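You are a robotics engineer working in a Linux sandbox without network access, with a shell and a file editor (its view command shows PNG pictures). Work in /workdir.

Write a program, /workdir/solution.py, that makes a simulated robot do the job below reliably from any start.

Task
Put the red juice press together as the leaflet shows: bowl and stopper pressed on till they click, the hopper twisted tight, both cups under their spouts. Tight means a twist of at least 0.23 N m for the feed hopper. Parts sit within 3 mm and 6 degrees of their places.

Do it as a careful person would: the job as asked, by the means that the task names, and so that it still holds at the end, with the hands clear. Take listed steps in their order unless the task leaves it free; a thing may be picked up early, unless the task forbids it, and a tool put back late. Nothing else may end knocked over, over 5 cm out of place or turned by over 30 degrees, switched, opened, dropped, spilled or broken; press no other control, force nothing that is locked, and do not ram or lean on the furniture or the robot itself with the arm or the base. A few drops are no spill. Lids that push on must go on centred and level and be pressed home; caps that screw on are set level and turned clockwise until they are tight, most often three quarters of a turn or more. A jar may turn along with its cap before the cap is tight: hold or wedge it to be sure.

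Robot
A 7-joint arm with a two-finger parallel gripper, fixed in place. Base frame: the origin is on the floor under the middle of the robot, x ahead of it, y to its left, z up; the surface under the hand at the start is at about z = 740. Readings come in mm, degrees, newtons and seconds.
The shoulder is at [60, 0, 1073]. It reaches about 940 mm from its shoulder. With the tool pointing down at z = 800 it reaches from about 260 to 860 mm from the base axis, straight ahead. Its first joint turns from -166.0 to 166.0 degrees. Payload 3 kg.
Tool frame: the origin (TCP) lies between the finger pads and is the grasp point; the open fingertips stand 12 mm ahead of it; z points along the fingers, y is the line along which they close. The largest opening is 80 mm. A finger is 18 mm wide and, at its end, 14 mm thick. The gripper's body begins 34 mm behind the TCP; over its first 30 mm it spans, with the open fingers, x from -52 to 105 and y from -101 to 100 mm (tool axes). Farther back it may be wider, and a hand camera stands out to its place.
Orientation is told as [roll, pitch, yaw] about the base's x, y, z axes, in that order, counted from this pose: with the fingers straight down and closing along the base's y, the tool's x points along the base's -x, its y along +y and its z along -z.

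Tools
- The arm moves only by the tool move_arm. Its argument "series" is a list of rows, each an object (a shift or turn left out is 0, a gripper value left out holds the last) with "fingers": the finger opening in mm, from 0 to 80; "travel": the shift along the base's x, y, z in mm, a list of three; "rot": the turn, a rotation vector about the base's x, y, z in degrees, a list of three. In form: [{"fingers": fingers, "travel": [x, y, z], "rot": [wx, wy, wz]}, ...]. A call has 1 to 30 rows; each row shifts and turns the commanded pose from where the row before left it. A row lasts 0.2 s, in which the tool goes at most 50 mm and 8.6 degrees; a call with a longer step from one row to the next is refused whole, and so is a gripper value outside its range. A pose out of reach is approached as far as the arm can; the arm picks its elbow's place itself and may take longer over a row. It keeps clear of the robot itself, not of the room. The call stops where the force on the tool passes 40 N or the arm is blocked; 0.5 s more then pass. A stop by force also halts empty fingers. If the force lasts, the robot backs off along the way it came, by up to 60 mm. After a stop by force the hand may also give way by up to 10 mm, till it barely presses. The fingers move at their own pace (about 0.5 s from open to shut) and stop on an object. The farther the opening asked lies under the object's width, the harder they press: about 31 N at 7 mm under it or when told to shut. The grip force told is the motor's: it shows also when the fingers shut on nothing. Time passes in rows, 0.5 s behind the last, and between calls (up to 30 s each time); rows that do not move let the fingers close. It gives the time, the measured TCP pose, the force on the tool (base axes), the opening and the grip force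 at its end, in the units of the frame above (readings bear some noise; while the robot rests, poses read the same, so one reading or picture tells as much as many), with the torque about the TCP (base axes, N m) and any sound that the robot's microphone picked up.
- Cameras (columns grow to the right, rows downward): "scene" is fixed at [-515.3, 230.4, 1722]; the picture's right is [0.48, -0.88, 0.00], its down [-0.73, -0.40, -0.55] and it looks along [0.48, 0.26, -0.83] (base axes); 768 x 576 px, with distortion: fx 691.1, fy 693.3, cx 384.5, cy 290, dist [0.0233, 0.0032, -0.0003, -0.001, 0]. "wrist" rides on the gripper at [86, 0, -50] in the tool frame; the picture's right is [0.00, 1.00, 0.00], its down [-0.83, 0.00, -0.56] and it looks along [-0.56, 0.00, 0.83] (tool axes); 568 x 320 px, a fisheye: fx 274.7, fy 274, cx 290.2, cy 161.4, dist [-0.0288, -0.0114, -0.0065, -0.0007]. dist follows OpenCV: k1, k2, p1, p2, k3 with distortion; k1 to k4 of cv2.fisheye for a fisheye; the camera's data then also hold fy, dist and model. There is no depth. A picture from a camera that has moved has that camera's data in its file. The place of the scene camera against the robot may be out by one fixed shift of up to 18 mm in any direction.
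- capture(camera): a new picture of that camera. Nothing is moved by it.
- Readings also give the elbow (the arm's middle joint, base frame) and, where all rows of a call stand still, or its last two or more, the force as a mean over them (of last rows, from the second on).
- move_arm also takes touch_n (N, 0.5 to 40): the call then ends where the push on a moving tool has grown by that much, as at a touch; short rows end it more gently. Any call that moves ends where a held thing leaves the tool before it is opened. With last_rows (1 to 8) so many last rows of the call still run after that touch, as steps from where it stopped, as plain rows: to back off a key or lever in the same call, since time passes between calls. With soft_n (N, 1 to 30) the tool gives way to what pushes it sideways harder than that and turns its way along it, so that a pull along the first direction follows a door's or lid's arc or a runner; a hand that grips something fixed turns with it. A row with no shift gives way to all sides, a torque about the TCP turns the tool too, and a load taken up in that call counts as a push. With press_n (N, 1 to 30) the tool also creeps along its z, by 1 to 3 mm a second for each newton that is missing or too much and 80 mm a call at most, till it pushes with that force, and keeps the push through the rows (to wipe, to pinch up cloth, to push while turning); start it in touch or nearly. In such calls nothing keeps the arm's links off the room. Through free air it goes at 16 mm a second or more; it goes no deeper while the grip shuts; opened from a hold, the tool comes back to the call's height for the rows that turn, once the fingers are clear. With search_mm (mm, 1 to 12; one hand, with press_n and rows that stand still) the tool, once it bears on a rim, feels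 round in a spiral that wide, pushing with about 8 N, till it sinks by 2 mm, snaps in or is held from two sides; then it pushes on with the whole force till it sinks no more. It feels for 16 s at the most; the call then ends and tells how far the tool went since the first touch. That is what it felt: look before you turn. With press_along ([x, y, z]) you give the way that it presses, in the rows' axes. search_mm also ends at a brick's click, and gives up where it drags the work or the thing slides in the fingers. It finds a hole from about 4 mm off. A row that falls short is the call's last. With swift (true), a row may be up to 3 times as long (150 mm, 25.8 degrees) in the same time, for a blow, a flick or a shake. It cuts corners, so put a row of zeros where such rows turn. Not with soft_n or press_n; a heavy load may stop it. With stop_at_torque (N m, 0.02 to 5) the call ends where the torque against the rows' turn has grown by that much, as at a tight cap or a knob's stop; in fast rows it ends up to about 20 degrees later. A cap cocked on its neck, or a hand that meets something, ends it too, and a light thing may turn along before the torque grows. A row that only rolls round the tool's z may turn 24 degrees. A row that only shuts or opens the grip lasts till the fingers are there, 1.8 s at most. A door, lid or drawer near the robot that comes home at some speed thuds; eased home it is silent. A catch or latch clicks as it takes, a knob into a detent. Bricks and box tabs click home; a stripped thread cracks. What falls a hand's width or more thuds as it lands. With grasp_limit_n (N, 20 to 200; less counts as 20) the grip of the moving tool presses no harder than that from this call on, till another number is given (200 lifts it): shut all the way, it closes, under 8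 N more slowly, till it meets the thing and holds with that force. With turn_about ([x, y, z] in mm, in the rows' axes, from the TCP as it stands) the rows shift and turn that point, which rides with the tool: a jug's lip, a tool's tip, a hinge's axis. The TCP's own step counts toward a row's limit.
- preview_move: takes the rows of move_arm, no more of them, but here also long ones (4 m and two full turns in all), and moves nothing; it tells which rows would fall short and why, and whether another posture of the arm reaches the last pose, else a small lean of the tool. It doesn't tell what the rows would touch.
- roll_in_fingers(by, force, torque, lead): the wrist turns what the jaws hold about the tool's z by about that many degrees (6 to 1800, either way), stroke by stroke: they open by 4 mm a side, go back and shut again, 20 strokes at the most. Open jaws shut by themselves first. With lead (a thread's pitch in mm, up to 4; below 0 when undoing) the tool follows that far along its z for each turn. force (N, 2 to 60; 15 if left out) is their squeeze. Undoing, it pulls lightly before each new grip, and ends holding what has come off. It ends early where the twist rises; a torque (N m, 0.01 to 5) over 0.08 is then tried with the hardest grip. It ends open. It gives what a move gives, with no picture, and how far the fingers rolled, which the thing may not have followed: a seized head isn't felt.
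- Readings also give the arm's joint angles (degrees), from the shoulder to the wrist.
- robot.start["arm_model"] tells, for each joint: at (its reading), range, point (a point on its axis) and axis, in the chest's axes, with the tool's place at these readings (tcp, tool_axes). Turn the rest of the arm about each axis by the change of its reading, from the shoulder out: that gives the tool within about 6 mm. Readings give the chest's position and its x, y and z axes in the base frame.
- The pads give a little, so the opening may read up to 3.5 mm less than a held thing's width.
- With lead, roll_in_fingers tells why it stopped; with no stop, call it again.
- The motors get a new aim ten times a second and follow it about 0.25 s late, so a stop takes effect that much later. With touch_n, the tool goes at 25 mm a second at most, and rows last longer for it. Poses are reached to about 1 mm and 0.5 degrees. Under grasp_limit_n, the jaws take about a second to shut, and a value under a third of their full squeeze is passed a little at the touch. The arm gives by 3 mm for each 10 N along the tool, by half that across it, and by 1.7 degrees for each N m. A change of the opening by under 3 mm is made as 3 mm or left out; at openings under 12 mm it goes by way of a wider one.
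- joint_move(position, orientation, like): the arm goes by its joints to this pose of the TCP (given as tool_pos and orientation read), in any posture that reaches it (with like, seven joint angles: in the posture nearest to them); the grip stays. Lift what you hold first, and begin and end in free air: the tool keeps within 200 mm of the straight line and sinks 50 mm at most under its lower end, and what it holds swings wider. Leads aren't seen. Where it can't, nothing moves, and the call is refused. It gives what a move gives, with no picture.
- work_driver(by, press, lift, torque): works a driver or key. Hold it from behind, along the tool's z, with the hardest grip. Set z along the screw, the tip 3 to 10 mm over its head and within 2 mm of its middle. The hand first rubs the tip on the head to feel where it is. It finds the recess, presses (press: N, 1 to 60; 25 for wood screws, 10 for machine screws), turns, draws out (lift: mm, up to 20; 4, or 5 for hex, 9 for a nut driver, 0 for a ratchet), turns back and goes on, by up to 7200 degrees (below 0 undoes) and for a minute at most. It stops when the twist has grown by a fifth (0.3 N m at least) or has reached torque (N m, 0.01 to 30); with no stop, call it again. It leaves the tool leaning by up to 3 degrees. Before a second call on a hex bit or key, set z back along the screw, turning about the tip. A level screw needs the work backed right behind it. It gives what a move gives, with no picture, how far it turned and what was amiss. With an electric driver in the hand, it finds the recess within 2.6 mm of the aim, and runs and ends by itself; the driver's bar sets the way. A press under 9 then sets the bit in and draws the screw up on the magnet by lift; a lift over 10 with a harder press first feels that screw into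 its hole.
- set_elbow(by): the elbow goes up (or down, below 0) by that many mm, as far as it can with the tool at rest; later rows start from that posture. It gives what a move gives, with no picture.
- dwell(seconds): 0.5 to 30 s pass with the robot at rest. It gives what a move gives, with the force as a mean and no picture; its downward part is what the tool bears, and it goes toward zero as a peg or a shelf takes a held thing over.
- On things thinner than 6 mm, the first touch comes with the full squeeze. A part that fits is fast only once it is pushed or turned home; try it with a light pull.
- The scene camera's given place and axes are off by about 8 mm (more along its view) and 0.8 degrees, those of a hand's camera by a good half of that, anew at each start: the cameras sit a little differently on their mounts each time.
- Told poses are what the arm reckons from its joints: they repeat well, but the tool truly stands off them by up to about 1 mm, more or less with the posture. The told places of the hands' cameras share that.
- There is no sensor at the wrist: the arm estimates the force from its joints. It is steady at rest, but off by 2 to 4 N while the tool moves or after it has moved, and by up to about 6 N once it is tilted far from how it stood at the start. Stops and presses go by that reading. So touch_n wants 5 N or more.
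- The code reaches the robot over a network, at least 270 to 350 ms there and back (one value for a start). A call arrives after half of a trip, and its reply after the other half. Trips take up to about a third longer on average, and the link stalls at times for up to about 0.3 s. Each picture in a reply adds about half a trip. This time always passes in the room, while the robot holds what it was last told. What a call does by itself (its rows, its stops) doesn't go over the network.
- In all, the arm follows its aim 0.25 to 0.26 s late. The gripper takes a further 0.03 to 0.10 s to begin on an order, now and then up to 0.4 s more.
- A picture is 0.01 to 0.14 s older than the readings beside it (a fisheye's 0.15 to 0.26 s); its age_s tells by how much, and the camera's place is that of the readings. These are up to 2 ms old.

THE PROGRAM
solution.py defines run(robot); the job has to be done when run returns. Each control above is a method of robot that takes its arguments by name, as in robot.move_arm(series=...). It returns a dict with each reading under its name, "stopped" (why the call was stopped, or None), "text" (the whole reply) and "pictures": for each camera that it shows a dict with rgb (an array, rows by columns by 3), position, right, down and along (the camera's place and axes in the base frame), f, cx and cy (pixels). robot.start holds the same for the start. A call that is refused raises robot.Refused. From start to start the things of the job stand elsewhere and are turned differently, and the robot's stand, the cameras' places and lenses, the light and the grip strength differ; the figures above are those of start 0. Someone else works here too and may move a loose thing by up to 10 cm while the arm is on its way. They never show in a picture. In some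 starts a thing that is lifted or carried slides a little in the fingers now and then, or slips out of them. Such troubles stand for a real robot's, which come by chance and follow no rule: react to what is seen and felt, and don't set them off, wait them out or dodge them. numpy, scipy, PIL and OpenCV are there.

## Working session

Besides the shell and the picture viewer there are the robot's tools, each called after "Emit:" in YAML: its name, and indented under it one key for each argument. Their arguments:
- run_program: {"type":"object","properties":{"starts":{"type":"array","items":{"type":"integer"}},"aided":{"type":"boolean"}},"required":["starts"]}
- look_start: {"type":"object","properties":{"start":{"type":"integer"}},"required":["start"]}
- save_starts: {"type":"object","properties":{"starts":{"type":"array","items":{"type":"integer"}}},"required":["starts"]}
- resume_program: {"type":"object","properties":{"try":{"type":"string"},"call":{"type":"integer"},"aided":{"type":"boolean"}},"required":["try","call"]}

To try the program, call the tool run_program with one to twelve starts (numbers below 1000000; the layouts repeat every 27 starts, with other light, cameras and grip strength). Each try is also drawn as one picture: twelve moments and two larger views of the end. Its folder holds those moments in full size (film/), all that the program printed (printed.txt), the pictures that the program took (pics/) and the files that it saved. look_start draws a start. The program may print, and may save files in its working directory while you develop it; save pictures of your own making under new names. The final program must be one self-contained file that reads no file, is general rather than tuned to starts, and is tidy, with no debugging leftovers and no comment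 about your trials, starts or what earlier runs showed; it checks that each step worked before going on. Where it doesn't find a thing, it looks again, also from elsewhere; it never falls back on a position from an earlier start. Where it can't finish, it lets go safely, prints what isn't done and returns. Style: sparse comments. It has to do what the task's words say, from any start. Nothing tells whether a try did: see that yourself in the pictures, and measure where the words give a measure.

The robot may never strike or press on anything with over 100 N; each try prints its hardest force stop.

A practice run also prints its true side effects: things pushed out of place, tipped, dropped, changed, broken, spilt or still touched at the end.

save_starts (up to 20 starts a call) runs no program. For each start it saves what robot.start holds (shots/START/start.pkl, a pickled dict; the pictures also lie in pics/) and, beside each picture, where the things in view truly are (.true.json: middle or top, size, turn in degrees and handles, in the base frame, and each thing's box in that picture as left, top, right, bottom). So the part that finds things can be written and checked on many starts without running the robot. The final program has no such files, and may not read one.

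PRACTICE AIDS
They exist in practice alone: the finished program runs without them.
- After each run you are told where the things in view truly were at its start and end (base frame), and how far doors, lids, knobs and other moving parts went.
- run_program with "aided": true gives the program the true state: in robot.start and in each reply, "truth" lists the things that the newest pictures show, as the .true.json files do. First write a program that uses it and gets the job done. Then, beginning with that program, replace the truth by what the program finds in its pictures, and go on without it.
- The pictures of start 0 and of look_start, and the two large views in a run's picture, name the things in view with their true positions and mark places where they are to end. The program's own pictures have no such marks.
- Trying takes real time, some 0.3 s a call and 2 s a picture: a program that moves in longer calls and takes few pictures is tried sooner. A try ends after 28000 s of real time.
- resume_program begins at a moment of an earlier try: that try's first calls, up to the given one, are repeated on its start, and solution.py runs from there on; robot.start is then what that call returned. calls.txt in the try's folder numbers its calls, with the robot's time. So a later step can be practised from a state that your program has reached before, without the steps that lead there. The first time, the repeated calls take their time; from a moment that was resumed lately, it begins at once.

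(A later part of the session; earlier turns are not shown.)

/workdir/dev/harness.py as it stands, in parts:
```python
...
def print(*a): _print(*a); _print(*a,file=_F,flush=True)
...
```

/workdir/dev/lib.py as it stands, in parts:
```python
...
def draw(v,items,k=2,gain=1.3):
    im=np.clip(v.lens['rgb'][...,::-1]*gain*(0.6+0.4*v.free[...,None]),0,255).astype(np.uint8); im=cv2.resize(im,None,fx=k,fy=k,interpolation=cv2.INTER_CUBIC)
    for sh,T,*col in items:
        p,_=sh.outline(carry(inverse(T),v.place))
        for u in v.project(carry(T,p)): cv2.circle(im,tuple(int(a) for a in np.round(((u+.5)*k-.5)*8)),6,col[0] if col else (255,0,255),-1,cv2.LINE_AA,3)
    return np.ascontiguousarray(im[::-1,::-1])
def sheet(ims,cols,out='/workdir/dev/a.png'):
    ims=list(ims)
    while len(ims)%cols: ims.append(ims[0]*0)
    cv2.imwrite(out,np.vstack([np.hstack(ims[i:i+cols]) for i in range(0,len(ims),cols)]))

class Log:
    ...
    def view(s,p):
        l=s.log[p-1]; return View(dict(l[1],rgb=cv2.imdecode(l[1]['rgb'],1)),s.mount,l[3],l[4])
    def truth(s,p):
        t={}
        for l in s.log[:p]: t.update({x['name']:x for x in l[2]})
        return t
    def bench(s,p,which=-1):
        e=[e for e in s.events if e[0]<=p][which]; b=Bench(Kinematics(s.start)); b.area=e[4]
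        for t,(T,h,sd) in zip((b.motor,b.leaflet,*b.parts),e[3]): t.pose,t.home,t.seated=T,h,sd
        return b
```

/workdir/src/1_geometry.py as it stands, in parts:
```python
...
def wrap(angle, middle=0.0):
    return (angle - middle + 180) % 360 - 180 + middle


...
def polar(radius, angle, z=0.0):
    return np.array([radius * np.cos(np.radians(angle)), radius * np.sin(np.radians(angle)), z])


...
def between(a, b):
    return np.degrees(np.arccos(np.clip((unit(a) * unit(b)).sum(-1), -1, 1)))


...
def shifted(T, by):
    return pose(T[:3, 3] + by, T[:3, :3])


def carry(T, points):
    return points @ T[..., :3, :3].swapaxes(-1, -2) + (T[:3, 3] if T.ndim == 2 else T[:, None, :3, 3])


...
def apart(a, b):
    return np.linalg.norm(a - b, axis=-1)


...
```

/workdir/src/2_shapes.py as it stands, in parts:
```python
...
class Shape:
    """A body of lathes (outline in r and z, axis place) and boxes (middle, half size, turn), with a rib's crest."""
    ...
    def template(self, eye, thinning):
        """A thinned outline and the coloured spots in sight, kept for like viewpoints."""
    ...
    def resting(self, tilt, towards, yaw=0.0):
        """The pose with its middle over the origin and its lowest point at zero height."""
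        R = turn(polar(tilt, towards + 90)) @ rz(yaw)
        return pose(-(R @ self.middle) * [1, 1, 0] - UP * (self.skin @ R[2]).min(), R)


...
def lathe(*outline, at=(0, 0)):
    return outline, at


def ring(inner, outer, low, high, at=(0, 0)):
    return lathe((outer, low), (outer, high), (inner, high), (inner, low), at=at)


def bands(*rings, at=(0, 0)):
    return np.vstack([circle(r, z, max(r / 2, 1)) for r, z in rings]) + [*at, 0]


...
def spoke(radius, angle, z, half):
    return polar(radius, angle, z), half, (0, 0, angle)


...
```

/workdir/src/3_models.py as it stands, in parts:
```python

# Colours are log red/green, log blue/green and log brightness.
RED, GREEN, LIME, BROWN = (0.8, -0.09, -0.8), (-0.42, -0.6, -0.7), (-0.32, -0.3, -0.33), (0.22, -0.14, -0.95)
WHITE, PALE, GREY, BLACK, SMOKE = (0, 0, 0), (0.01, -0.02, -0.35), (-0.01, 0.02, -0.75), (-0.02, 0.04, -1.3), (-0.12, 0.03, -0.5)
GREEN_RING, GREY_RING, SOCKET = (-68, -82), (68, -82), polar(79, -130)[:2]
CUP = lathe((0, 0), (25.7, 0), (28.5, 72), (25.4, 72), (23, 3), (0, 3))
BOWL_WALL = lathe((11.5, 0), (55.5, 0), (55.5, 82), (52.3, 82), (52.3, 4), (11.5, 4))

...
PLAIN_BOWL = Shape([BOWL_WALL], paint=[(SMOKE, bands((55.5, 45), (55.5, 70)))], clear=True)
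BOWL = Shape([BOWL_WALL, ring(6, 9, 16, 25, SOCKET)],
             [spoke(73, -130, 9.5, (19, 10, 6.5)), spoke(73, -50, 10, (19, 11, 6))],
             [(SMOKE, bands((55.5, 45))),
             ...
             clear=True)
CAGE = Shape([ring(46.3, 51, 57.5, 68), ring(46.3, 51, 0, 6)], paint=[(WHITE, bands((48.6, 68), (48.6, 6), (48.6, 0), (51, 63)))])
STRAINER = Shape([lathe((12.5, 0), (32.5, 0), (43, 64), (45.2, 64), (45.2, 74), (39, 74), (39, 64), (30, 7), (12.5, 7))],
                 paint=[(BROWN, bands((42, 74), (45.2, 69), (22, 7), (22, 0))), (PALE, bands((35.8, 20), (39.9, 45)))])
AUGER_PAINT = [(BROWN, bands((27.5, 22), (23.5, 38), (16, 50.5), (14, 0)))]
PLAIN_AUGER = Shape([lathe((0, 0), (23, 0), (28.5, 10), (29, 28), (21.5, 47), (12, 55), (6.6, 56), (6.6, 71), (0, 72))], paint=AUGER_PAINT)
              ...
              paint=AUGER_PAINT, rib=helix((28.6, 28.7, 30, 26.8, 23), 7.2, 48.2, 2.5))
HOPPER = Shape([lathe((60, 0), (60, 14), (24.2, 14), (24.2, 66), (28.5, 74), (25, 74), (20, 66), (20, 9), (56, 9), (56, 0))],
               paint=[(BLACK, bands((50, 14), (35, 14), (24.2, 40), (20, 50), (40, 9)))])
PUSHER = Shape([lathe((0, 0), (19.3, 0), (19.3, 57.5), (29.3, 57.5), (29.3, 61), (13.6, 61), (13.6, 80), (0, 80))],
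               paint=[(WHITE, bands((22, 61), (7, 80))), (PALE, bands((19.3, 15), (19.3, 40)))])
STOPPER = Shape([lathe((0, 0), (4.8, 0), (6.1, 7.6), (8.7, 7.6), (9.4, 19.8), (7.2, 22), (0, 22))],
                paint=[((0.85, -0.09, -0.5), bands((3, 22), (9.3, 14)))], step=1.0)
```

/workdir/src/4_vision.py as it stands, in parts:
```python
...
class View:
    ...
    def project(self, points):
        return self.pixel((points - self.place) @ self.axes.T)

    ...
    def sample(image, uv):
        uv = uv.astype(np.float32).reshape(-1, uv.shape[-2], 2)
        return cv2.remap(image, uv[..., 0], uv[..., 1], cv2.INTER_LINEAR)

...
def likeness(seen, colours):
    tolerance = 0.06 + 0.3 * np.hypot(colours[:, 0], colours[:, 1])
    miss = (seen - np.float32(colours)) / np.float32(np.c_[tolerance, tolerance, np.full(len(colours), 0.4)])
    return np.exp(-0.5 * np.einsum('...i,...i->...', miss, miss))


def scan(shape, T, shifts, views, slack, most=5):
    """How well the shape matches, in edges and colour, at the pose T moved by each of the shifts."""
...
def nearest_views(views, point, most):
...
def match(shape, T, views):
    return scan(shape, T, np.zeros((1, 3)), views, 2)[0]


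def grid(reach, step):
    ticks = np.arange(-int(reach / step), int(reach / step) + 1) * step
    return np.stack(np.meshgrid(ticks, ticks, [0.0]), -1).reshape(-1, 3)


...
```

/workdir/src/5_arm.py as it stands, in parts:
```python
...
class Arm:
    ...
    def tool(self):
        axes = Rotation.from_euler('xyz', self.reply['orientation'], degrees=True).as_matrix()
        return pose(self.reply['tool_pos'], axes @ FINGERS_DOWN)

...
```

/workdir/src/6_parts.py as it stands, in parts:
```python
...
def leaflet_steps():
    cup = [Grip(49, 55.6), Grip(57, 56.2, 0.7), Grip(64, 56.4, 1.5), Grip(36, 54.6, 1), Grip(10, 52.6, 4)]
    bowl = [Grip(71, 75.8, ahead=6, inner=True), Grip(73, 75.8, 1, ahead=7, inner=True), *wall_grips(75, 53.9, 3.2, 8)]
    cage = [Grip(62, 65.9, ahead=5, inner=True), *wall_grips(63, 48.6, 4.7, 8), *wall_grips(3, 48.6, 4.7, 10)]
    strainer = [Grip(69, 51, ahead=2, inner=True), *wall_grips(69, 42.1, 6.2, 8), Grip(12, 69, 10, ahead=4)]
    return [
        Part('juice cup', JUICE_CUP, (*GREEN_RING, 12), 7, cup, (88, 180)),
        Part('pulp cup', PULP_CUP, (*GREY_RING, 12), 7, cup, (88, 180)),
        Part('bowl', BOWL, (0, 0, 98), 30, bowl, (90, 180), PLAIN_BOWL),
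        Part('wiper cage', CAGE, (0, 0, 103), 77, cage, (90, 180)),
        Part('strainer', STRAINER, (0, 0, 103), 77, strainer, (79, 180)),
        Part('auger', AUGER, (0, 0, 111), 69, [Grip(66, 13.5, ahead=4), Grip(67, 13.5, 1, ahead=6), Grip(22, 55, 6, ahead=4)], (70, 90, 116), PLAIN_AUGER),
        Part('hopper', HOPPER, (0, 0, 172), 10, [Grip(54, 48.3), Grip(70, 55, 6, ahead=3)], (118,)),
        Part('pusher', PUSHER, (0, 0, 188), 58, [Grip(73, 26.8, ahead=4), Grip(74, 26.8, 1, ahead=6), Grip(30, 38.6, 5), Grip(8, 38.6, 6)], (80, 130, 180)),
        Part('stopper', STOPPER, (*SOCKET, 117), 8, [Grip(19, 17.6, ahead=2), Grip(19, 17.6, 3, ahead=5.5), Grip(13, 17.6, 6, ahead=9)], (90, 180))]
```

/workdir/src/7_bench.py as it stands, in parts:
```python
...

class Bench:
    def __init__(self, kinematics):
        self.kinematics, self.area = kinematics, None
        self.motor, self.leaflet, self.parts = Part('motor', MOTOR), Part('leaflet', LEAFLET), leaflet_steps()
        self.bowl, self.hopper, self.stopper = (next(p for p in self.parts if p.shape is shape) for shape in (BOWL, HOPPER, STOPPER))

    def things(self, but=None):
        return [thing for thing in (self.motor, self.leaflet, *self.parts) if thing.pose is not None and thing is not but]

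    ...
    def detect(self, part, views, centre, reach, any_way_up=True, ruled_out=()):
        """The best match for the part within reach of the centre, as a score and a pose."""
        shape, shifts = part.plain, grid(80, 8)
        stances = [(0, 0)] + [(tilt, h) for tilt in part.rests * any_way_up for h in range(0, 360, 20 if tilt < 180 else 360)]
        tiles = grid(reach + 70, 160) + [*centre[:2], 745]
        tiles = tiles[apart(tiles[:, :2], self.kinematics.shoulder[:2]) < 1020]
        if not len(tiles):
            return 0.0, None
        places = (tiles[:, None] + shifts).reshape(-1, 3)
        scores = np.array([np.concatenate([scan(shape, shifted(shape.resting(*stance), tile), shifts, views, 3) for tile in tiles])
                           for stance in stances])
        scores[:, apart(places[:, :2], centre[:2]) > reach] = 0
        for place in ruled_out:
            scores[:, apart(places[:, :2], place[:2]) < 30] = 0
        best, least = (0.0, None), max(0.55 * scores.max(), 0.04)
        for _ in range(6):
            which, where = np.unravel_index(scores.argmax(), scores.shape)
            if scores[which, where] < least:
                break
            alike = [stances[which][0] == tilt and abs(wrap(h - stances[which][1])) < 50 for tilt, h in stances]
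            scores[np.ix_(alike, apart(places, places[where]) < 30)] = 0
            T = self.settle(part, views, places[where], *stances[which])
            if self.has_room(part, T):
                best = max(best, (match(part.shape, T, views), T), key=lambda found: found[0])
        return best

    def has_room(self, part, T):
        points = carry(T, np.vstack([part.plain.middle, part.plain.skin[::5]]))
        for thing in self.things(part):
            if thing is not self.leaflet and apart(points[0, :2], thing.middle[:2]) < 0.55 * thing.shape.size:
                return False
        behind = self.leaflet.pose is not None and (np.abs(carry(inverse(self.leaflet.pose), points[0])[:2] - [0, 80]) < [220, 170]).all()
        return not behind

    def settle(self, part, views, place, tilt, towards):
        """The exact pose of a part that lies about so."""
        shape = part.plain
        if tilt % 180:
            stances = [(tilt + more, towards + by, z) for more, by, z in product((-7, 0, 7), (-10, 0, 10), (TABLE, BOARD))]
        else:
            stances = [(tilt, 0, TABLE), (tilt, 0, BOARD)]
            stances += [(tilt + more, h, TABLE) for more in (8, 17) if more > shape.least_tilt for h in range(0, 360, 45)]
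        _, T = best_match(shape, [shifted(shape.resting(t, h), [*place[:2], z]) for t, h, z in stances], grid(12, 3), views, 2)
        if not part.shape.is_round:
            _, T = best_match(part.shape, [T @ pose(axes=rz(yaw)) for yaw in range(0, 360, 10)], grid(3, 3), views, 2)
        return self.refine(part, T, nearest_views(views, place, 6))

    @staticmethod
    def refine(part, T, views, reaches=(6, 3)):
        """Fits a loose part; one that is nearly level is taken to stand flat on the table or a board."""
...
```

```bash
cd /workdir; cat > dev/t17.py <<'E'
exec(open('/workdir/dev/lib.py').read())
ims=[]
for run,p,name in (('024_start33',108,'stopper'),('024_start28',108,'pusher'),('024_start28',260,'stopper'),('024_start36',108,'stopper')):
    L=Log(run); b=L.bench(p); part=[q for q in b.parts if q.name==name][0]
    t=L.truth(p)[{'stopper':'spout stopper'}.get(part.name,part.name)]; c=np.array(t['centre'])
    vs=[L.view(q) for q in range(p-2,p+1)]
    sc,T=b.detect(part,vs,c+[5,5,0],135)
    print(run,p,sc,fit(part.shape,T,vs,[0]*6,(3,))[1])
    for v in vs:
        _,_,spots,col=part.shape.template(carry(inverse(T),v.place),1)
        seen=v.sample(v.colour,v.project(carry(T,spots)))[0]
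        for cc in np.unique(col,axis=0): print('    ',cc,np.median(seen[(col==cc).all(1)],0),likeness(seen,col)[(col==cc).all(1)].mean().round(2))
        k=5 if name=='stopper' else 3
        im=draw(v,[(part.shape,T,(0,255,0))],k,1.1); cc=(np.array([568,320])-v.project(c))*k
        x0,y0=int(np.clip(cc[0],190,568*k-190)),int(np.clip(cc[1],170,320*k-170)); ims.append(im[y0-170:y0+170,x0-190:x0+190])
sheet([ims[i*3+j] for j in range(3) for i in range(4)],4)
E
python dev/t17.py
```

```text
024_start33 108 0.14919860015702863 0.7308192648812611
     [ 0.85 -0.09 -0.5 ] [ 0.95 -0.13 -1.31] 0.1
     [ 0.85 -0.09 -0.5 ] [ 0.96 -0.14 -1.04] 0.29
     [ 0.85 -0.09 -0.5 ] [ 0.96 -0.16 -1.36] 0.08
024_start28 108 0.1291501281157535 0.4425978647494002
     [0. 0. 0.] [ 0.07 -0.08 -0.59] 0.07
     [ 0.01 -0.02 -0.35] [ 0.06 -0.06 -0.84] 0.25
     [0. 0. 0.] [ 0.05 -0.04  0.04] 0.52
     [ 0.01 -0.02 -0.35] [ 0.08 -0.09 -0.32] 0.35
     [0. 0. 0.] [ 0.07 -0.07 -0.52] 0.1
024_start28 260 0.18973341641161265 0.4629048954853535
     [ 0.85 -0.09 -0.5 ] [ 0.99 -0.13 -0.9 ] 0.49
     [ 0.85 -0.09 -0.5 ] [ 1.02 -0.15 -1.27] 0.18
     [ 0.85 -0.09 -0.5 ] [ 0.97 -0.11 -0.97] 0.38
024_start36 108 0.2144075564685068 0.7259449632412353
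     [ 0.85 -0.09 -0.5 ] [ 0.98 -0.09 -0.87] 0.42
     [ 0.85 -0.09 -0.5 ] [ 0.98 -0.13 -1.18] 0.22
     [ 0.85 -0.09 -0.5 ] [ 0.99 -0.11 -1.11] 0.22
```

View /workdir/dev/a.png

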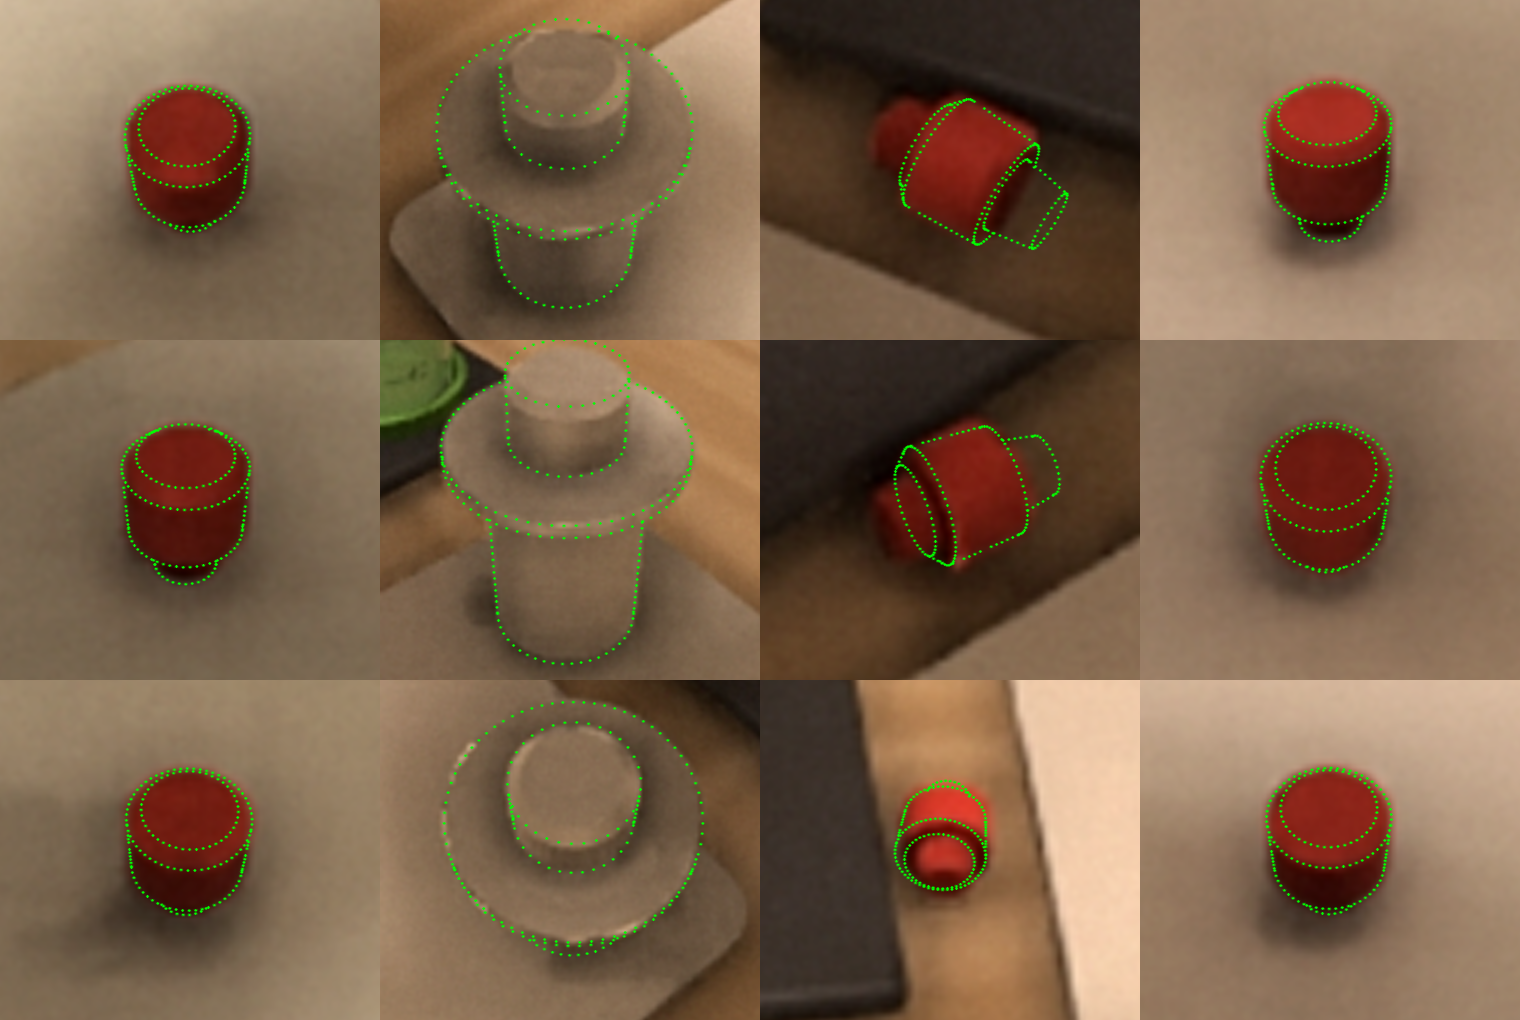

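```bash
cd /workdir; ls runs/*/log2.pkl | tr '\n' ' '; cat > dev/refit.py <<'E'
exec(open('/workdir/dev/lib.py').read())
TN={'juice cup':'juice cup','pulp cup':'pulp cup','bowl':'juicing bowl','wiper cage':'wiper cage','strainer':'strainer basket','auger':'auger','hopper':'feed hopper','pusher':'pusher','stopper':'spout stopper'}
def scenes_of(name,runs):
    out=[]
    for run in runs:
        L=Log(run); es=[e for e in L.events if e[1][0]=='grasp' and e[1][1]==name]
        if not es: continue
        e=es[0]; p=e[0]
        e2=[e for e in L.events if e[1][0] in('inspect','as seen') and e[0]==p+1]
        if e2: out.append(([L.view(q) for q in range(p-3,p+1)],e[1][2],L.view(p+1),e2[0][2]))
    return out
def optimise(model,x,scenes,steps=(1,.5,.5,.25),k=3):
    def score(x,show=False):
        sh=model(x); s=0; ims=[]
        for vs,T,vh,ih in scenes:
            T2,q=fit(sh,T,vs,[2,2,.1,0,0,0],(3,3))
            T3,q3=fit(sh,vh.tool@ih,[vh],[1,.5,1,.1,.3,.1],(4,3),vh.tool[:3,3],vh.tool[:3,:3])
            s+=q+q3*.4
            if show:
                print((T2[:3,3]-T[:3,3]).round(1),round(q,2),(inverse(vh.tool)@T3@inverse(ih))[:3,3].round(1),round(q3,2))
                for v,TT in ((vs[-1],T2),(vh,T3)):
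                    b=draw(v,[(sh,TT,(0,255,0))],k,1.6); c=(np.array([568,320])-v.project(carry(TT,sh.middle)))*k
                    x0,y0=int(np.clip(c[0],230,568*k-230)),int(np.clip(c[1],240,320*k-240)); ims.append(b[y0-240:y0+240,x0-230:x0+230])
        if show: sheet(ims[::2][:4]+ims[1::2][:4],4)
        return s/len(scenes)
    x=np.array(x,float); best=score(x); print('start',best)
    for st in steps:
        for i in range(len(x)):
            for d in (st,-st):
                y=x.copy(); y[i]+=d; s=score(y)
                if s>best+0.0005: best,x=s,y; break
        print(x,round(best,3))
    score(x,True)
E
cat > dev/t13.py <<'E'
exec(open('/workdir/dev/refit.py').read())
sc=scenes_of('pusher',('024_start26','024_start28','024_start33','024_start36'))
def model(x):
    r0,z0,r,h,R,h2,rk,rk2,z,rt=x
    return Shape([lathe((0,0),(r0,0),(r,z0),(r,h),(R,h),(R,h2),(rk,h2),(rk2,z),(rt,80),(0,80))],paint=[(WHITE,bands((3,22)))])
optimise(model,[18.5,1.5,19.3,57.5,29.3,61,13.4,14,77.5,12],sc)
E
python dev/t13.py
```

```text
runs/017_start26/log2.pkl runs/018_start26/log2.pkl runs/019_start26/log2.pkl runs/019_start28/log2.pkl runs/019_start33/log2.pkl runs/019_start36/log2.pkl runs/022_start26/log2.pkl runs/024_start26/log2.pkl runs/024_start28/log2.pkl runs/024_start33/log2.pkl runs/024_start36/log2.pkl start 0.6616493960050206
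[18.5  1.5 19.3 58.5 29.3 61.  13.4 14.  76.5 11. ] 0.738
[18.5  2.  19.3 58.  29.3 61.  13.9 14.  77.  11. ] 0.752
[18.   2.5 19.3 58.  29.3 61.  13.9 14.  77.  11. ] 0.755
[18.    2.5  19.55 58.25 29.55 61.   13.65 14.   76.75 11.  ] 0.769
[ 0.  -0.2 -0.1] 0.5 [-0.8 -0.1  0.4] 0.53
[-0.1 -0.   0.1] 0.54 [-1.4  0.1 -0.4] 0.6
[-0.1  0.1 -0. ] 0.56 [0.3 0.  0.6] 0.59
[ 0. -0. -0.] 0.57 [-0.9  0.3 -0.1] 0.54
```

View /workdir/dev/a.png

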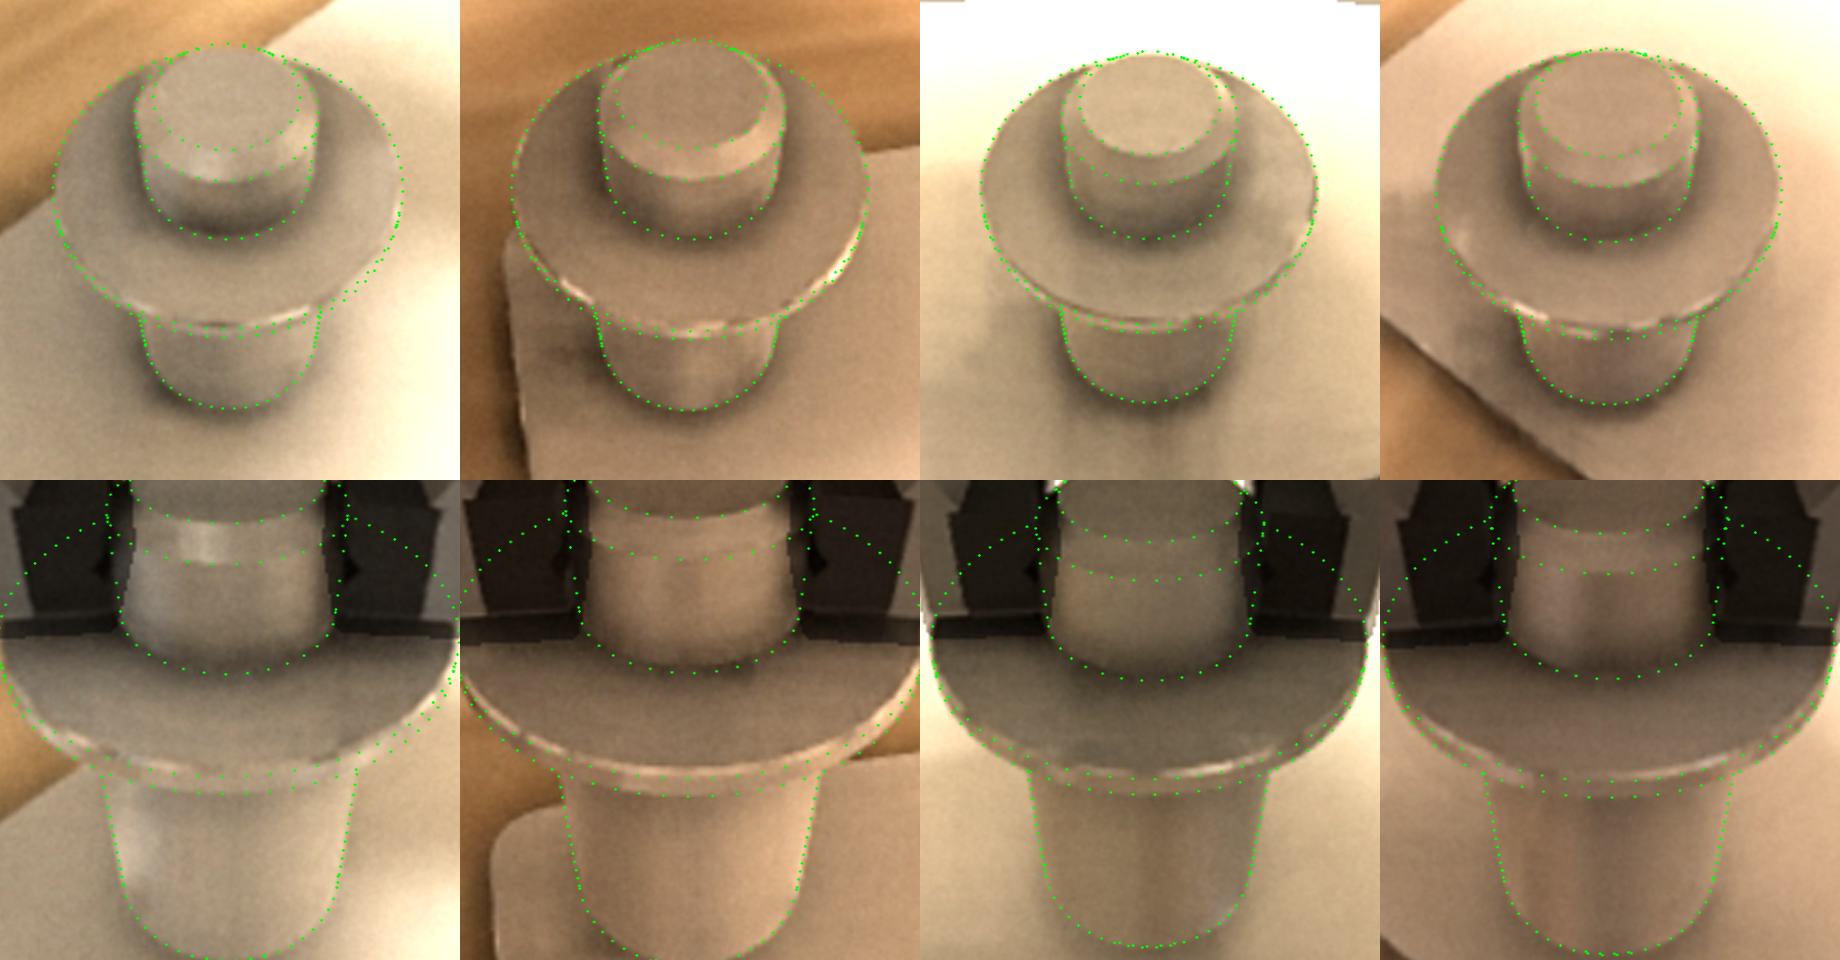

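```bash
cd /workdir; sed -i 's/lathe((0, 0), (19.3, 0), (19.3, 57.5), (29.3, 57.5), (29.3, 61), (13.6, 61), (13.6, 80), (0, 80))/lathe((0, 0), (18, 0), (19.5, 2.5), (19.5, 58.2), (29.5, 58.2), (29.5, 61), (13.6, 61), (14, 76.8), (11, 80), (0, 80))/' src/3_models.py
cat > dev/t13.py <<'E'
exec(open('/workdir/dev/refit.py').read())
R=('024_start26','024_start28','024_start33','024_start36'); P=[(WHITE,bands((3,22)))]; st=(1,.5,.25)
w=sys.argv[1]; sc=scenes_of(w,R)
if 'cup' in w:
    optimise(lambda x:Shape([lathe((0,0),(x[0],0),(x[1],72),(x[2],72),(x[3],x[4]),(0,x[4]))],paint=P,clear=w=='juice cup'),[25.7,28.5,25.4,23,3],sc,st,2)
if w=='wiper cage':
    optimise(lambda x:Shape([ring(x[0],x[1],x[2],68),ring(x[3],x[4],0,x[5])],paint=P),[46.3,51,57.5,46.3,51,6],sc,st,2)
if w=='strainer':
    optimise(lambda x:Shape([lathe((x[0],0),(x[1],0),(x[2],x[3]),(x[4],x[3]),(x[4],74),(x[5],74),(x[5],x[6]),(x[7],x[8]),(x[0],x[8]))],paint=P),[12.5,32.5,43,64,45.2,39,64,30,7],sc,st,2)
if w=='hopper':
    optimise(lambda x:Shape([lathe((x[0],0),(x[0],x[1]),(x[2],x[9]),(x[3],x[4]),(x[5],x[10]),(x[6],x[10]),(x[7],x[8]),(x[7],9),(56,9),(56,0))],paint=P),[60,14,24.2,24.2,66,28.5,25,20,66,14,74],sc,st,2)
if w=='bowl':
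    optimise(lambda x:Shape([lathe((x[0],0),(x[1],0),(x[2],x[6]),(x[3],x[6]),(x[4],x[5]),(x[0],x[5])),ring(x[7],x[8],16,x[9],polar(x[10],-130)[:2])],[spoke(x[11],-130,x[12],x[13:16]),spoke(x[16],-50,x[17],x[18:21])],P,clear=True),[11.5,55.5,55.5,52.3,52.3,4,82,6,9,25,79,73,9.5,19,10,6.5,73,10,19,11,6],sc,st,2)
os.rename('/workdir/dev/a.png',f'/workdir/dev/fit_{w.split()[0]}.png')
E
export OMP_NUM_THREADS=1 OPENBLAS_NUM_THREADS=1
(for w in "juice cup" "pulp cup" "wiper cage" strainer hopper; do echo "== $w"; python dev/t13.py "$w" | sed -n '1p;4,8p'; done) > /tmp/a.txt 2>&1
(echo == bowl; python dev/t13.py bowl | sed -n '1p;4,8p') >> /tmp/a.txt 2>&1; cat /tmp/a.txt
```

```text
== juice cup
start 0.6686715248431448
[25.95 29.   25.65 23.    3.5 ] 0.767
[ 0.2  0.1 -0.1] 0.52 [-0.9  0.2 -0.5] 0.4
[-0.1  0.1 -0. ] 0.63 [-0.3  0.1 -0.1] 0.5
[-0.1  0.1 -0.1] 0.56 [-0.6  0.1  0. ] 0.48
[-0.2 -0.1 -0.1] 0.59 [-0.2  0.3 -0.3] 0.55
== pulp cup
start 0.9559317408600024
[25.45 28.75 25.4  21.25  2.5 ] 1.002
[ 0.  -0.  -0.1] 0.75 [ 0.2 -0.   0.9] 0.7
[ 0.  0. -0.] 0.76 [0.3 0.3 0.1] 0.68
[-0.   0.  -0.1] 0.74 [ 0.6 -0.1 -0.3] 0.73
[-0.  0. -0.] 0.7 [-0.1  0.4 -0.5] 0.56
== wiper cage
start 0.8906123409132416
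[46.55 51.   57.75 46.55 51.25  6.5 ] 0.937
[-0.1  0.  -0.2] 0.68 [ 0.3 -0.1 -0.6] 0.68
[-0.   0.  -0.2] 0.71 [-0.2 -0.8 -0.8] 0.49
[-0.   0.  -0.2] 0.69 [-0.5  0.1  0.6] 0.6
[-0.   0.  -0.2] 0.68 [ 0.   0.3 -0.1] 0.69
== strainer
start 0.8514027953999217
[13.  32.5 43.5 64.5 45.2 38.5 64.  31.   7.5] 0.91
[-0.   0.  -0.1] 0.66 [ 0.3 -0.  -0.6] 0.59
[-0.  0. -0.] 0.67 [0.1 0.3 0.1] 0.62
[-0.   0.1 -0.1] 0.66 [-0.5  0.1 -0.6] 0.62
[-0.1  0.1 -0. ] 0.68 [-0.1  0.3 -0.3] 0.62
== hopper
start 0.9113987154825656
[60.   14.   24.45 25.2  67.5  28.5  24.5  20.5  66.   13.5  74.  ] 0.979
[ 0.1 -0.  -0. ] 0.68 [-0.  -0.2 -0.7] 0.72
[ 0.1 -0.   0. ] 0.71 [-0.1  0.3  0.4] 0.77
[ 0. -0.  0.] 0.65 [ 0.1  0.1 -0.3] 0.76
[ 0. -0.  0.] 0.68 [-0.4  0.3  0.5] 0.76
== bowl
start 0.5265970420219479
[11.5  56.   56.   52.3  52.3   4.25 81.5   6.5   9.25 25.   79.75 74.5   9.   19.   10.25  6.5  74.25 10.   18.5  10.5   6.25] 0.607
[0.1 0.2 0. ] 0.48 [-1.2  0.3 -1.3] 0.46
[0.1 0.2 0.1] 0.45 [-0.   0.1  0.3] 0.53
[0.1 0.6 0. ] 0.39 [1.4 0.3 2.9] 0.27
```

View /workdir/dev/fit_bowl.png

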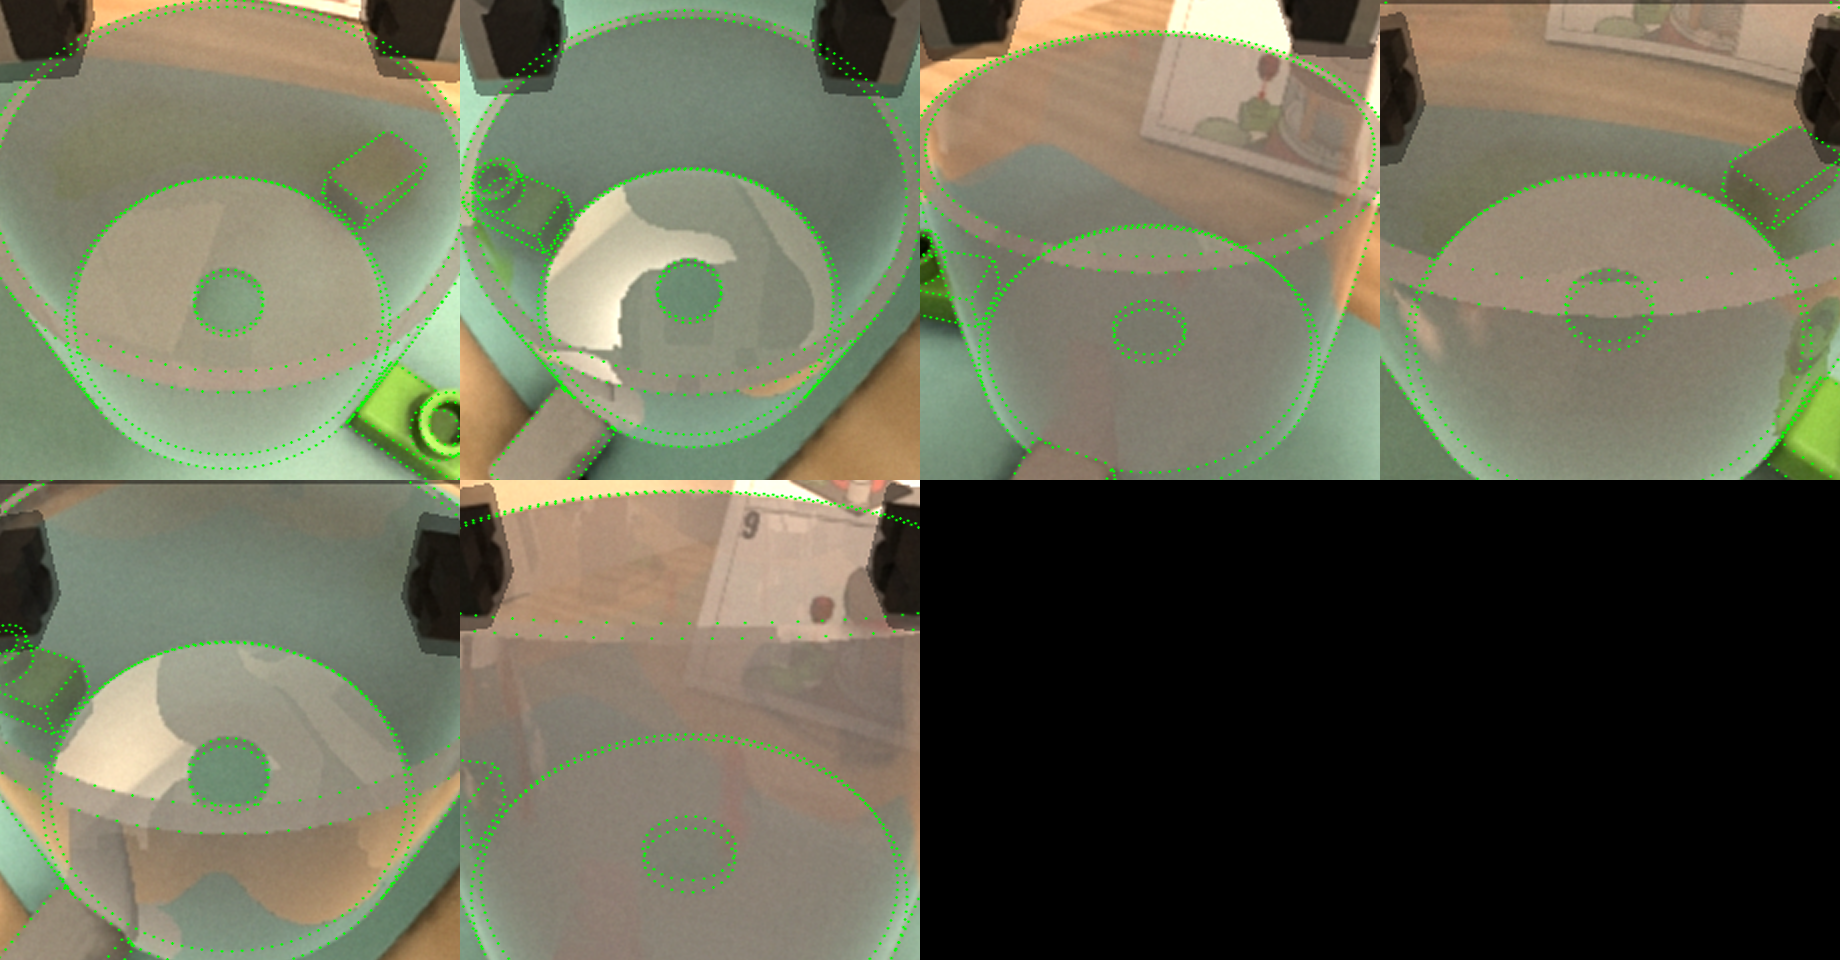

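```bash
cd /workdir; cat > dev/sub.py <<'E'
def sub(p,a,b):
    p='/workdir/src/'+[f for f in __import__('os').listdir('/workdir/src') if f.startswith(str(p))][0]
    s=open(p).read(); assert s.count(a)==1,(p,a,s.count(a)); open(p,'w').write(s.replace(a,b))
def between_(p,a,b,new):
    p='/workdir/src/'+[f for f in __import__('os').listdir('/workdir/src') if f.startswith(str(p))][0]
    s=open(p).read(); i=s.index(a); j=s.index(b,i) if b else len(s); open(p,'w').write(s[:i]+new+s[j:])
E
python - <<'E'
exec(open('dev/sub.py').read())
sub(3,"polar(79, -130)","polar(80, -130)")
sub(3,"(25.7, 0), (28.5, 72), (25.4, 72), (23, 3), (0, 3)","(25.7, 0), (28.9, 72), (25.5, 72), (22.7, 3.2), (0, 3.2)")
sub(3,"(55.5, 0), (55.5, 82), (52.3, 82), (52.3, 4), (11.5, 4)","(56, 0), (56, 81.7), (52.3, 81.7), (52.3, 4.2), (11.5, 4.2)")
sub(3,"ring(6, 9, 16, 25, SOCKET)","ring(6.5, 9.2, 16, 25, SOCKET)")
sub(3,"[spoke(73, -130, 9.5, (19, 10, 6.5)), spoke(73, -50, 10, (19, 11, 6))]","[spoke(74.5, -130, 9.2, (19, 10.2, 6.5)), spoke(74.3, -50, 10, (18.5, 10.5, 6.2))]")
sub(3,"ring(46.3, 51, 57.5, 68), ring(46.3, 51, 0, 6)","ring(46.5, 51.1, 57.7, 68), ring(46.5, 51.1, 0, 6.4)")
sub(3,"(12.5, 0), (32.5, 0), (43, 64), (45.2, 64), (45.2, 74), (39, 74), (39, 64), (30, 7), (12.5, 7)","(13, 0), (32.5, 0), (43.5, 64.5), (45.2, 64.5), (45.2, 74), (38.5, 74), (38.5, 64), (30.5, 7.5), (13, 7.5)")
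sub(3,"(24.2, 14), (24.2, 66), (28.5, 74), (25, 74), (20, 66), (20, 9)","(24.5, 13.6), (25, 67.5), (28.5, 74), (24.5, 74), (20.5, 66), (20.5, 9)")
E
cat > dev/t18.py <<'E'
exec(open('/workdir/dev/refit.py').read())
st={}
for f in sorted(glob.glob('/workdir/runs/*/log2.pkl')):
    L=Log(f.split('/')[-2]); P={p.name:p for p in leaflet_steps()}
    sv=[e for e in L.events if e[1][0]=='survey']
    todo=[(e[1][1],e[1][2],range(e[0]-3,e[0]+1),'near') for e in L.events if e[1][0]=='grasp']+[(e[1][1],e[1][2],range(2,e[0]+1),'far') for e in sv if e[1][3]>.1]
    cache={}
    for name,T,ps,kind in todo:
        sh=P[name].shape
        vs=[cache.setdefault(p,None) or cache.__setitem__(p,L.view(p)) or cache[p] for p in ps if p>0 and L.log[p-1][0]=='wrist']
        for v in nearest_views(vs,carry(T,sh.middle),4):
            _,_,spots,col=sh.template(carry(inverse(T),v.place),1)
            if not len(spots): continue
            uv=v.project(carry(T,spots)); ok=v.sample(v.free,uv)[0]>0; seen=v.sample(v.colour,uv)[0]
            for cc in np.unique(col,axis=0):
                m=(col==cc).all(1)&ok
                if m.any(): st.setdefault((name,tuple(cc.tolist())),[]).append(np.r_[np.median(seen[m],0),likeness(seen,col)[m].mean()])
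        if len(cache)>40: cache={}
for k,v in st.items():
    v=np.array(v); print(k,len(v),np.median(v,0),'sd',v.std(0)[:3],'10%',np.percentile(v[:,3],10).round(2))
E
python dev/t18.py
```

```text
('juice cup', (-0.32, -0.3, -0.33)) 80 [-0.37 -0.3  -0.33  0.74] sd [0.07 0.04 0.07] 10% 0.67
('bowl', (-0.42, -0.6, -0.7)) 84 [-0.42 -0.63 -0.59  0.8 ] sd [0.06 0.17 0.17] 10% 0.63
('bowl', (-0.12, 0.03, -0.5)) 84 [-0.08  0.01 -0.38  0.49] sd [0.07 0.03 0.05] 10% 0.36
('strainer', (0.01, -0.02, -0.35)) 70 [-0.01 -0.01 -0.34  0.81] sd [0.03 0.02 0.11] 10% 0.65
('strainer', (0.22, -0.14, -0.95)) 74 [ 0.25 -0.17 -1.03  0.65] sd [0.04 0.03 0.15] 10% 0.51
('auger', (0.22, -0.14, -0.95)) 80 [ 0.18 -0.12 -1.28  0.5 ] sd [0.04 0.03 0.18] 10% 0.34
('hopper', (-0.02, 0.04, -1.3)) 76 [-0.02  0.03 -1.34  0.7 ] sd [0.03 0.03 0.12] 10% 0.43
('stopper', (0.85, -0.09, -0.5)) 136 [ 0.94 -0.1  -0.82  0.49] sd [0.08 0.02 0.28] 10% 0.19
('pulp cup', (-0.01, 0.02, -0.75)) 79 [-0.01 -0.   -0.98  0.47] sd [0.04 0.03 0.15] 10% 0.27
('wiper cage', (0.0, 0.0, 0.0)) 76 [-0.03 -0.    0.09  0.58] sd [0.03 0.02 0.11] 10% 0.44
('pusher', (0.0, 0.0, 0.0)) 84 [-0.01 -0.01 -0.14  0.54] sd [0.03 0.04 0.32] 10% 0.23
('pusher', (0.01, -0.02, -0.35)) 79 [ 0.01 -0.04 -0.66  0.57] sd [0.03 0.03 0.19] 10% 0.29
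```

```bash
cd /workdir; python - <<'E'
exec(open('dev/sub.py').read())
between_(3,"# Colours are","GREEN_RING,",'''# Colours are log red/green, log blue/green and log brightness.
RED, GREEN, LIME = (0.9, -0.1, -0.82), (-0.42, -0.62, -0.65), (-0.36, -0.3, -0.33)
BROWN, DARK_BROWN, SMOKE = (0.24, -0.16, -1.0), (0.18, -0.12, -1.25), (-0.08, 0.01, -0.4)
WHITE, PALE, SHADED, GREY, BLACK = (-0.01, 0, -0.05), (0, -0.02, -0.3), (0.01, -0.04, -0.62), (-0.01, 0.01, -0.92), (-0.02, 0.03, -1.3)
''')
sub(3,"[(BROWN, bands((27.5, 22)","[(DARK_BROWN, bands((27.5, 22)")
sub(3,"paint=[(WHITE, bands((22, 61), (7, 80))), (PALE, bands((19.3, 15), (19.3, 40)))]","paint=[(PALE, bands((22, 61), (7, 80))), (SHADED, bands((19.5, 15), (19.5, 40)))]")
sub(3,"paint=[((0.85, -0.09, -0.5), bands((3, 22), (9.3, 14)))]","paint=[(RED, bands((3, 22), (9.1, 14), (5.4, 3.5), (2, 0)))]")
sub(4,"""    tolerance = 0.06 + 0.3 * np.hypot(colours[:, 0], colours[:, 1])
    miss = (seen - np.float32(colours)) / np.float32(np.c_[tolerance, tolerance, np.full(len(colours), 0.4)])
""","""    tolerance = [0.06, 0.06, 0.4] + 0.3 * np.hypot(colours[:, :1], colours[:, 1:2])
    miss = (seen - np.float32(colours)) / np.float32(tolerance)
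""")
between_(7,"        best, least = (0.0, None)","    def has_room",'''        found, least = [], max(0.55 * scores.max(), 0.04)
        for _ in range(5):
            which, where = np.unravel_index(scores.argmax(), scores.shape)
            if scores[which, where] < least:
                break
            scores[np.ix_(alike(stances, stances[which]), apart(places, places[where]) < 30)] = 0
            found.append(self.settle(part, views, places[where], *stances[which]))
        score, T = max(found, key=lambda entry: entry[0], default=(0.0, None))
        if score and any_way_up:
            place = np.r_[carry(T, shape.middle)[:2], 745]
            scores = np.array([scan(shape, shifted(shape.resting(*stance), place), grid(12, 2) + UP * z, views, 2).max()
                               for stance in stances for z in (-4, 3)]).reshape(-1, 2).max(1)
            for _ in range(3):
                stance = stances[scores.argmax()]
                scores[alike(stances, stance)] = 0
                found.append(self.settle(part, views, place, *stance))
        return max(found, key=lambda entry: entry[0], default=(0.0, None))

''')
sub(7,'''        """The exact pose of a part that lies about so."""''','''        """The score and the exact pose of a part that lies about so."""''')
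sub(7,"        return self.refine(part, T, nearest_views(views, place, 6))\n","        T = self.refine(part, T, nearest_views(views, place, 6))\n        return match(part.shape, T, views) * self.has_room(part, T), T\n")
sub(7,"class Bench:",'''def alike(stances, stance):
    return [tilt == stance[0] and abs(wrap(towards - stance[1])) < 50 for tilt, towards in stances]


class Bench:''')
E
cat > dev/t16.py <<'E'
exec(open('/workdir/dev/refit.py').read())
runs=[a for a in sys.argv[1:] if a[0]=='0']; names=[a for a in sys.argv[1:] if a[0]!='0']
res={}
for run in runs:
    L=Log(run); seen={}
    for e in L.events:
        if e[1][0] in('locate','search') and (e[1][1] in names or not names):
            p=e[0]; b=L.bench(p); part=[q for q in b.parts if q.name==e[1][1]][0]
            ps=range(p-(2 if e[1][0]=='locate' else 3),p+1)
            t=[t for q in ps for t in L.log[q-1][2] if t['name']==TN[part.name]]
            if not t: continue
            t=t[-1]; c=np.array(t['centre']); key=(e[1][0],part.name,tuple(c)); seen[key]=seen.get(key,0)+1
            if seen[key]>2: continue
            vs=[L.view(q) for q in ps]
            sc,T=b.detect(part,vs,c+[5,5,0],135)
            false=b.detect(part,vs,c+[5,5,0],135,ruled_out=[c+polar(r,a) for r,a in [(0,0)]+[(40,a) for a in range(0,360,60)]])[0]
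            err=99 if T is None else apart(carry(T,np.array([0,-11,41.]) if part.name=='bowl' else part.shape.middle),c); dt=99 if T is None else between(T[:3,2],UP)-t['tilt']
            res.setdefault(part.name,[]).append((sc,false))
            if err>2.5 or abs(dt)>8 or sc<.2: print(run,e[1][0],part.name,p,f'{e[1][3]:.2f} -> {sc:.2f} false {false:.2f} err {err:.1f} dtilt {dt:.0f}',t['tilt'],c)
for k,v in res.items(): v=np.array(v); print(k,len(v),'true',np.sort(v[:,0])[:6],'false',np.sort(v[:,1])[-4:])
E
export OMP_NUM_THREADS=1 OPENBLAS_NUM_THREADS=1
python dev/t16.py 024_start26 024_start33 019_start28 > /tmp/a.txt 2>&1 & python dev/t16.py 024_start28 024_start36 >/tmp/b.txt 2>&1; wait; cat /tmp/a.txt /tmp/b.txt
```

```text
024_start26 search stopper 173 0.00 -> 0.31 false 0.00 err 6.1 dtilt -90 90 [201. 792. 757.]
024_start26 search stopper 183 0.38 -> 0.28 false 0.00 err 5.0 dtilt -10 90 [201. 792. 757.]
024_start26 locate stopper 186 0.30 -> 0.39 false 0.00 err 7.0 dtilt -90 90 [201. 792. 757.]
019_start28 locate pusher 88 0.16 -> 0.20 false 0.07 err 1.8 dtilt 0 0 [614. 352. 788.]
juice cup 3 true [0.34 0.37 0.39] false [0.08 0.1  0.11]
pulp cup 3 true [0.2  0.3  0.33] false [0.06 0.07 0.15]
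bowl 4 true [0.29 0.29 0.29 0.3 ] false [0.04 0.06 0.07 0.07]
wiper cage 3 true [0.21 0.27 0.29] false [0.   0.05 0.05]
strainer 5 true [0.28 0.3  0.3  0.33 0.36] false [0.09 0.09 0.09 0.11]
auger 3 true [0.32 0.33 0.34] false [0.05 0.07 0.08]
hopper 3 true [0.21 0.36 0.39] false [0.06 0.07 0.12]
pusher 3 true [0.2  0.36 0.41] false [0.07 0.08 0.14]
stopper 18 true [0.27 0.28 0.31 0.38 0.39 0.44] false [0. 0. 0. 0.]
024_start28 locate bowl 36 0.20 -> 0.19 false 0.08 err 1.9 dtilt 0 0 [213. 648. 789.]
024_start28 locate auger 70 0.13 -> 0.20 false 0.07 err 24.0 dtilt 124 0 [534. 269. 784.]
024_start28 search auger 74 0.17 -> 0.23 false 0.06 err 16.6 dtilt 99 0 [534. 269. 784.]
024_start28 search auger 86 0.24 -> 0.15 false 0.05 err 22.1 dtilt 108 0 [534. 269. 784.]
024_start28 search pusher 122 0.20 -> 0.18 false 0.07 err 1.2 dtilt 0 0 [614. 352. 788.]
024_start28 search stopper 257 0.20 -> 0.37 false 0.00 err 3.4 dtilt -90 90 [501. 333. 749.]
024_start28 locate stopper 263 0.15 -> 0.35 false 0.00 err 2.8 dtilt -90 90 [501. 333. 749.]
024_start28 search stopper 267 0.06 -> 0.36 false 0.00 err 4.6 dtilt 90 90 [501. 333. 749.]
024_start36 search stopper 114 0.26 -> 0.45 false 0.00 err 6.3 dtilt -90 90 [502. 385. 757.]
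024_start36 search stopper 155 0.15 -> 0.29 false 0.00 err 5.2 dtilt -90 90 [544. 570. 749.]
juice cup 2 true [0.32 0.34] false [0.06 0.1 ]
pulp cup 2 true [0.2  0.29] false [0.07 0.12]
bowl 3 true [0.19 0.22 0.27] false [0.04 0.06 0.08]
wiper cage 2 true [0.21 0.32] false [0.   0.05]
strainer 2 true [0.3  0.34] false [0.08 0.09]
auger 5 true [0.15 0.2  0.23 0.33 0.35] false [0.05 0.06 0.06 0.07]
hopper 2 true [0.22 0.29] false [0.04 0.05]
pusher 5 true [0.18 0.2  0.2  0.31 0.32] false [0.06 0.07 0.08 0.09]
stopper 17 true [0.29 0.33 0.35 0.36 0.36 0.37] false [0. 0. 0. 0.]
```

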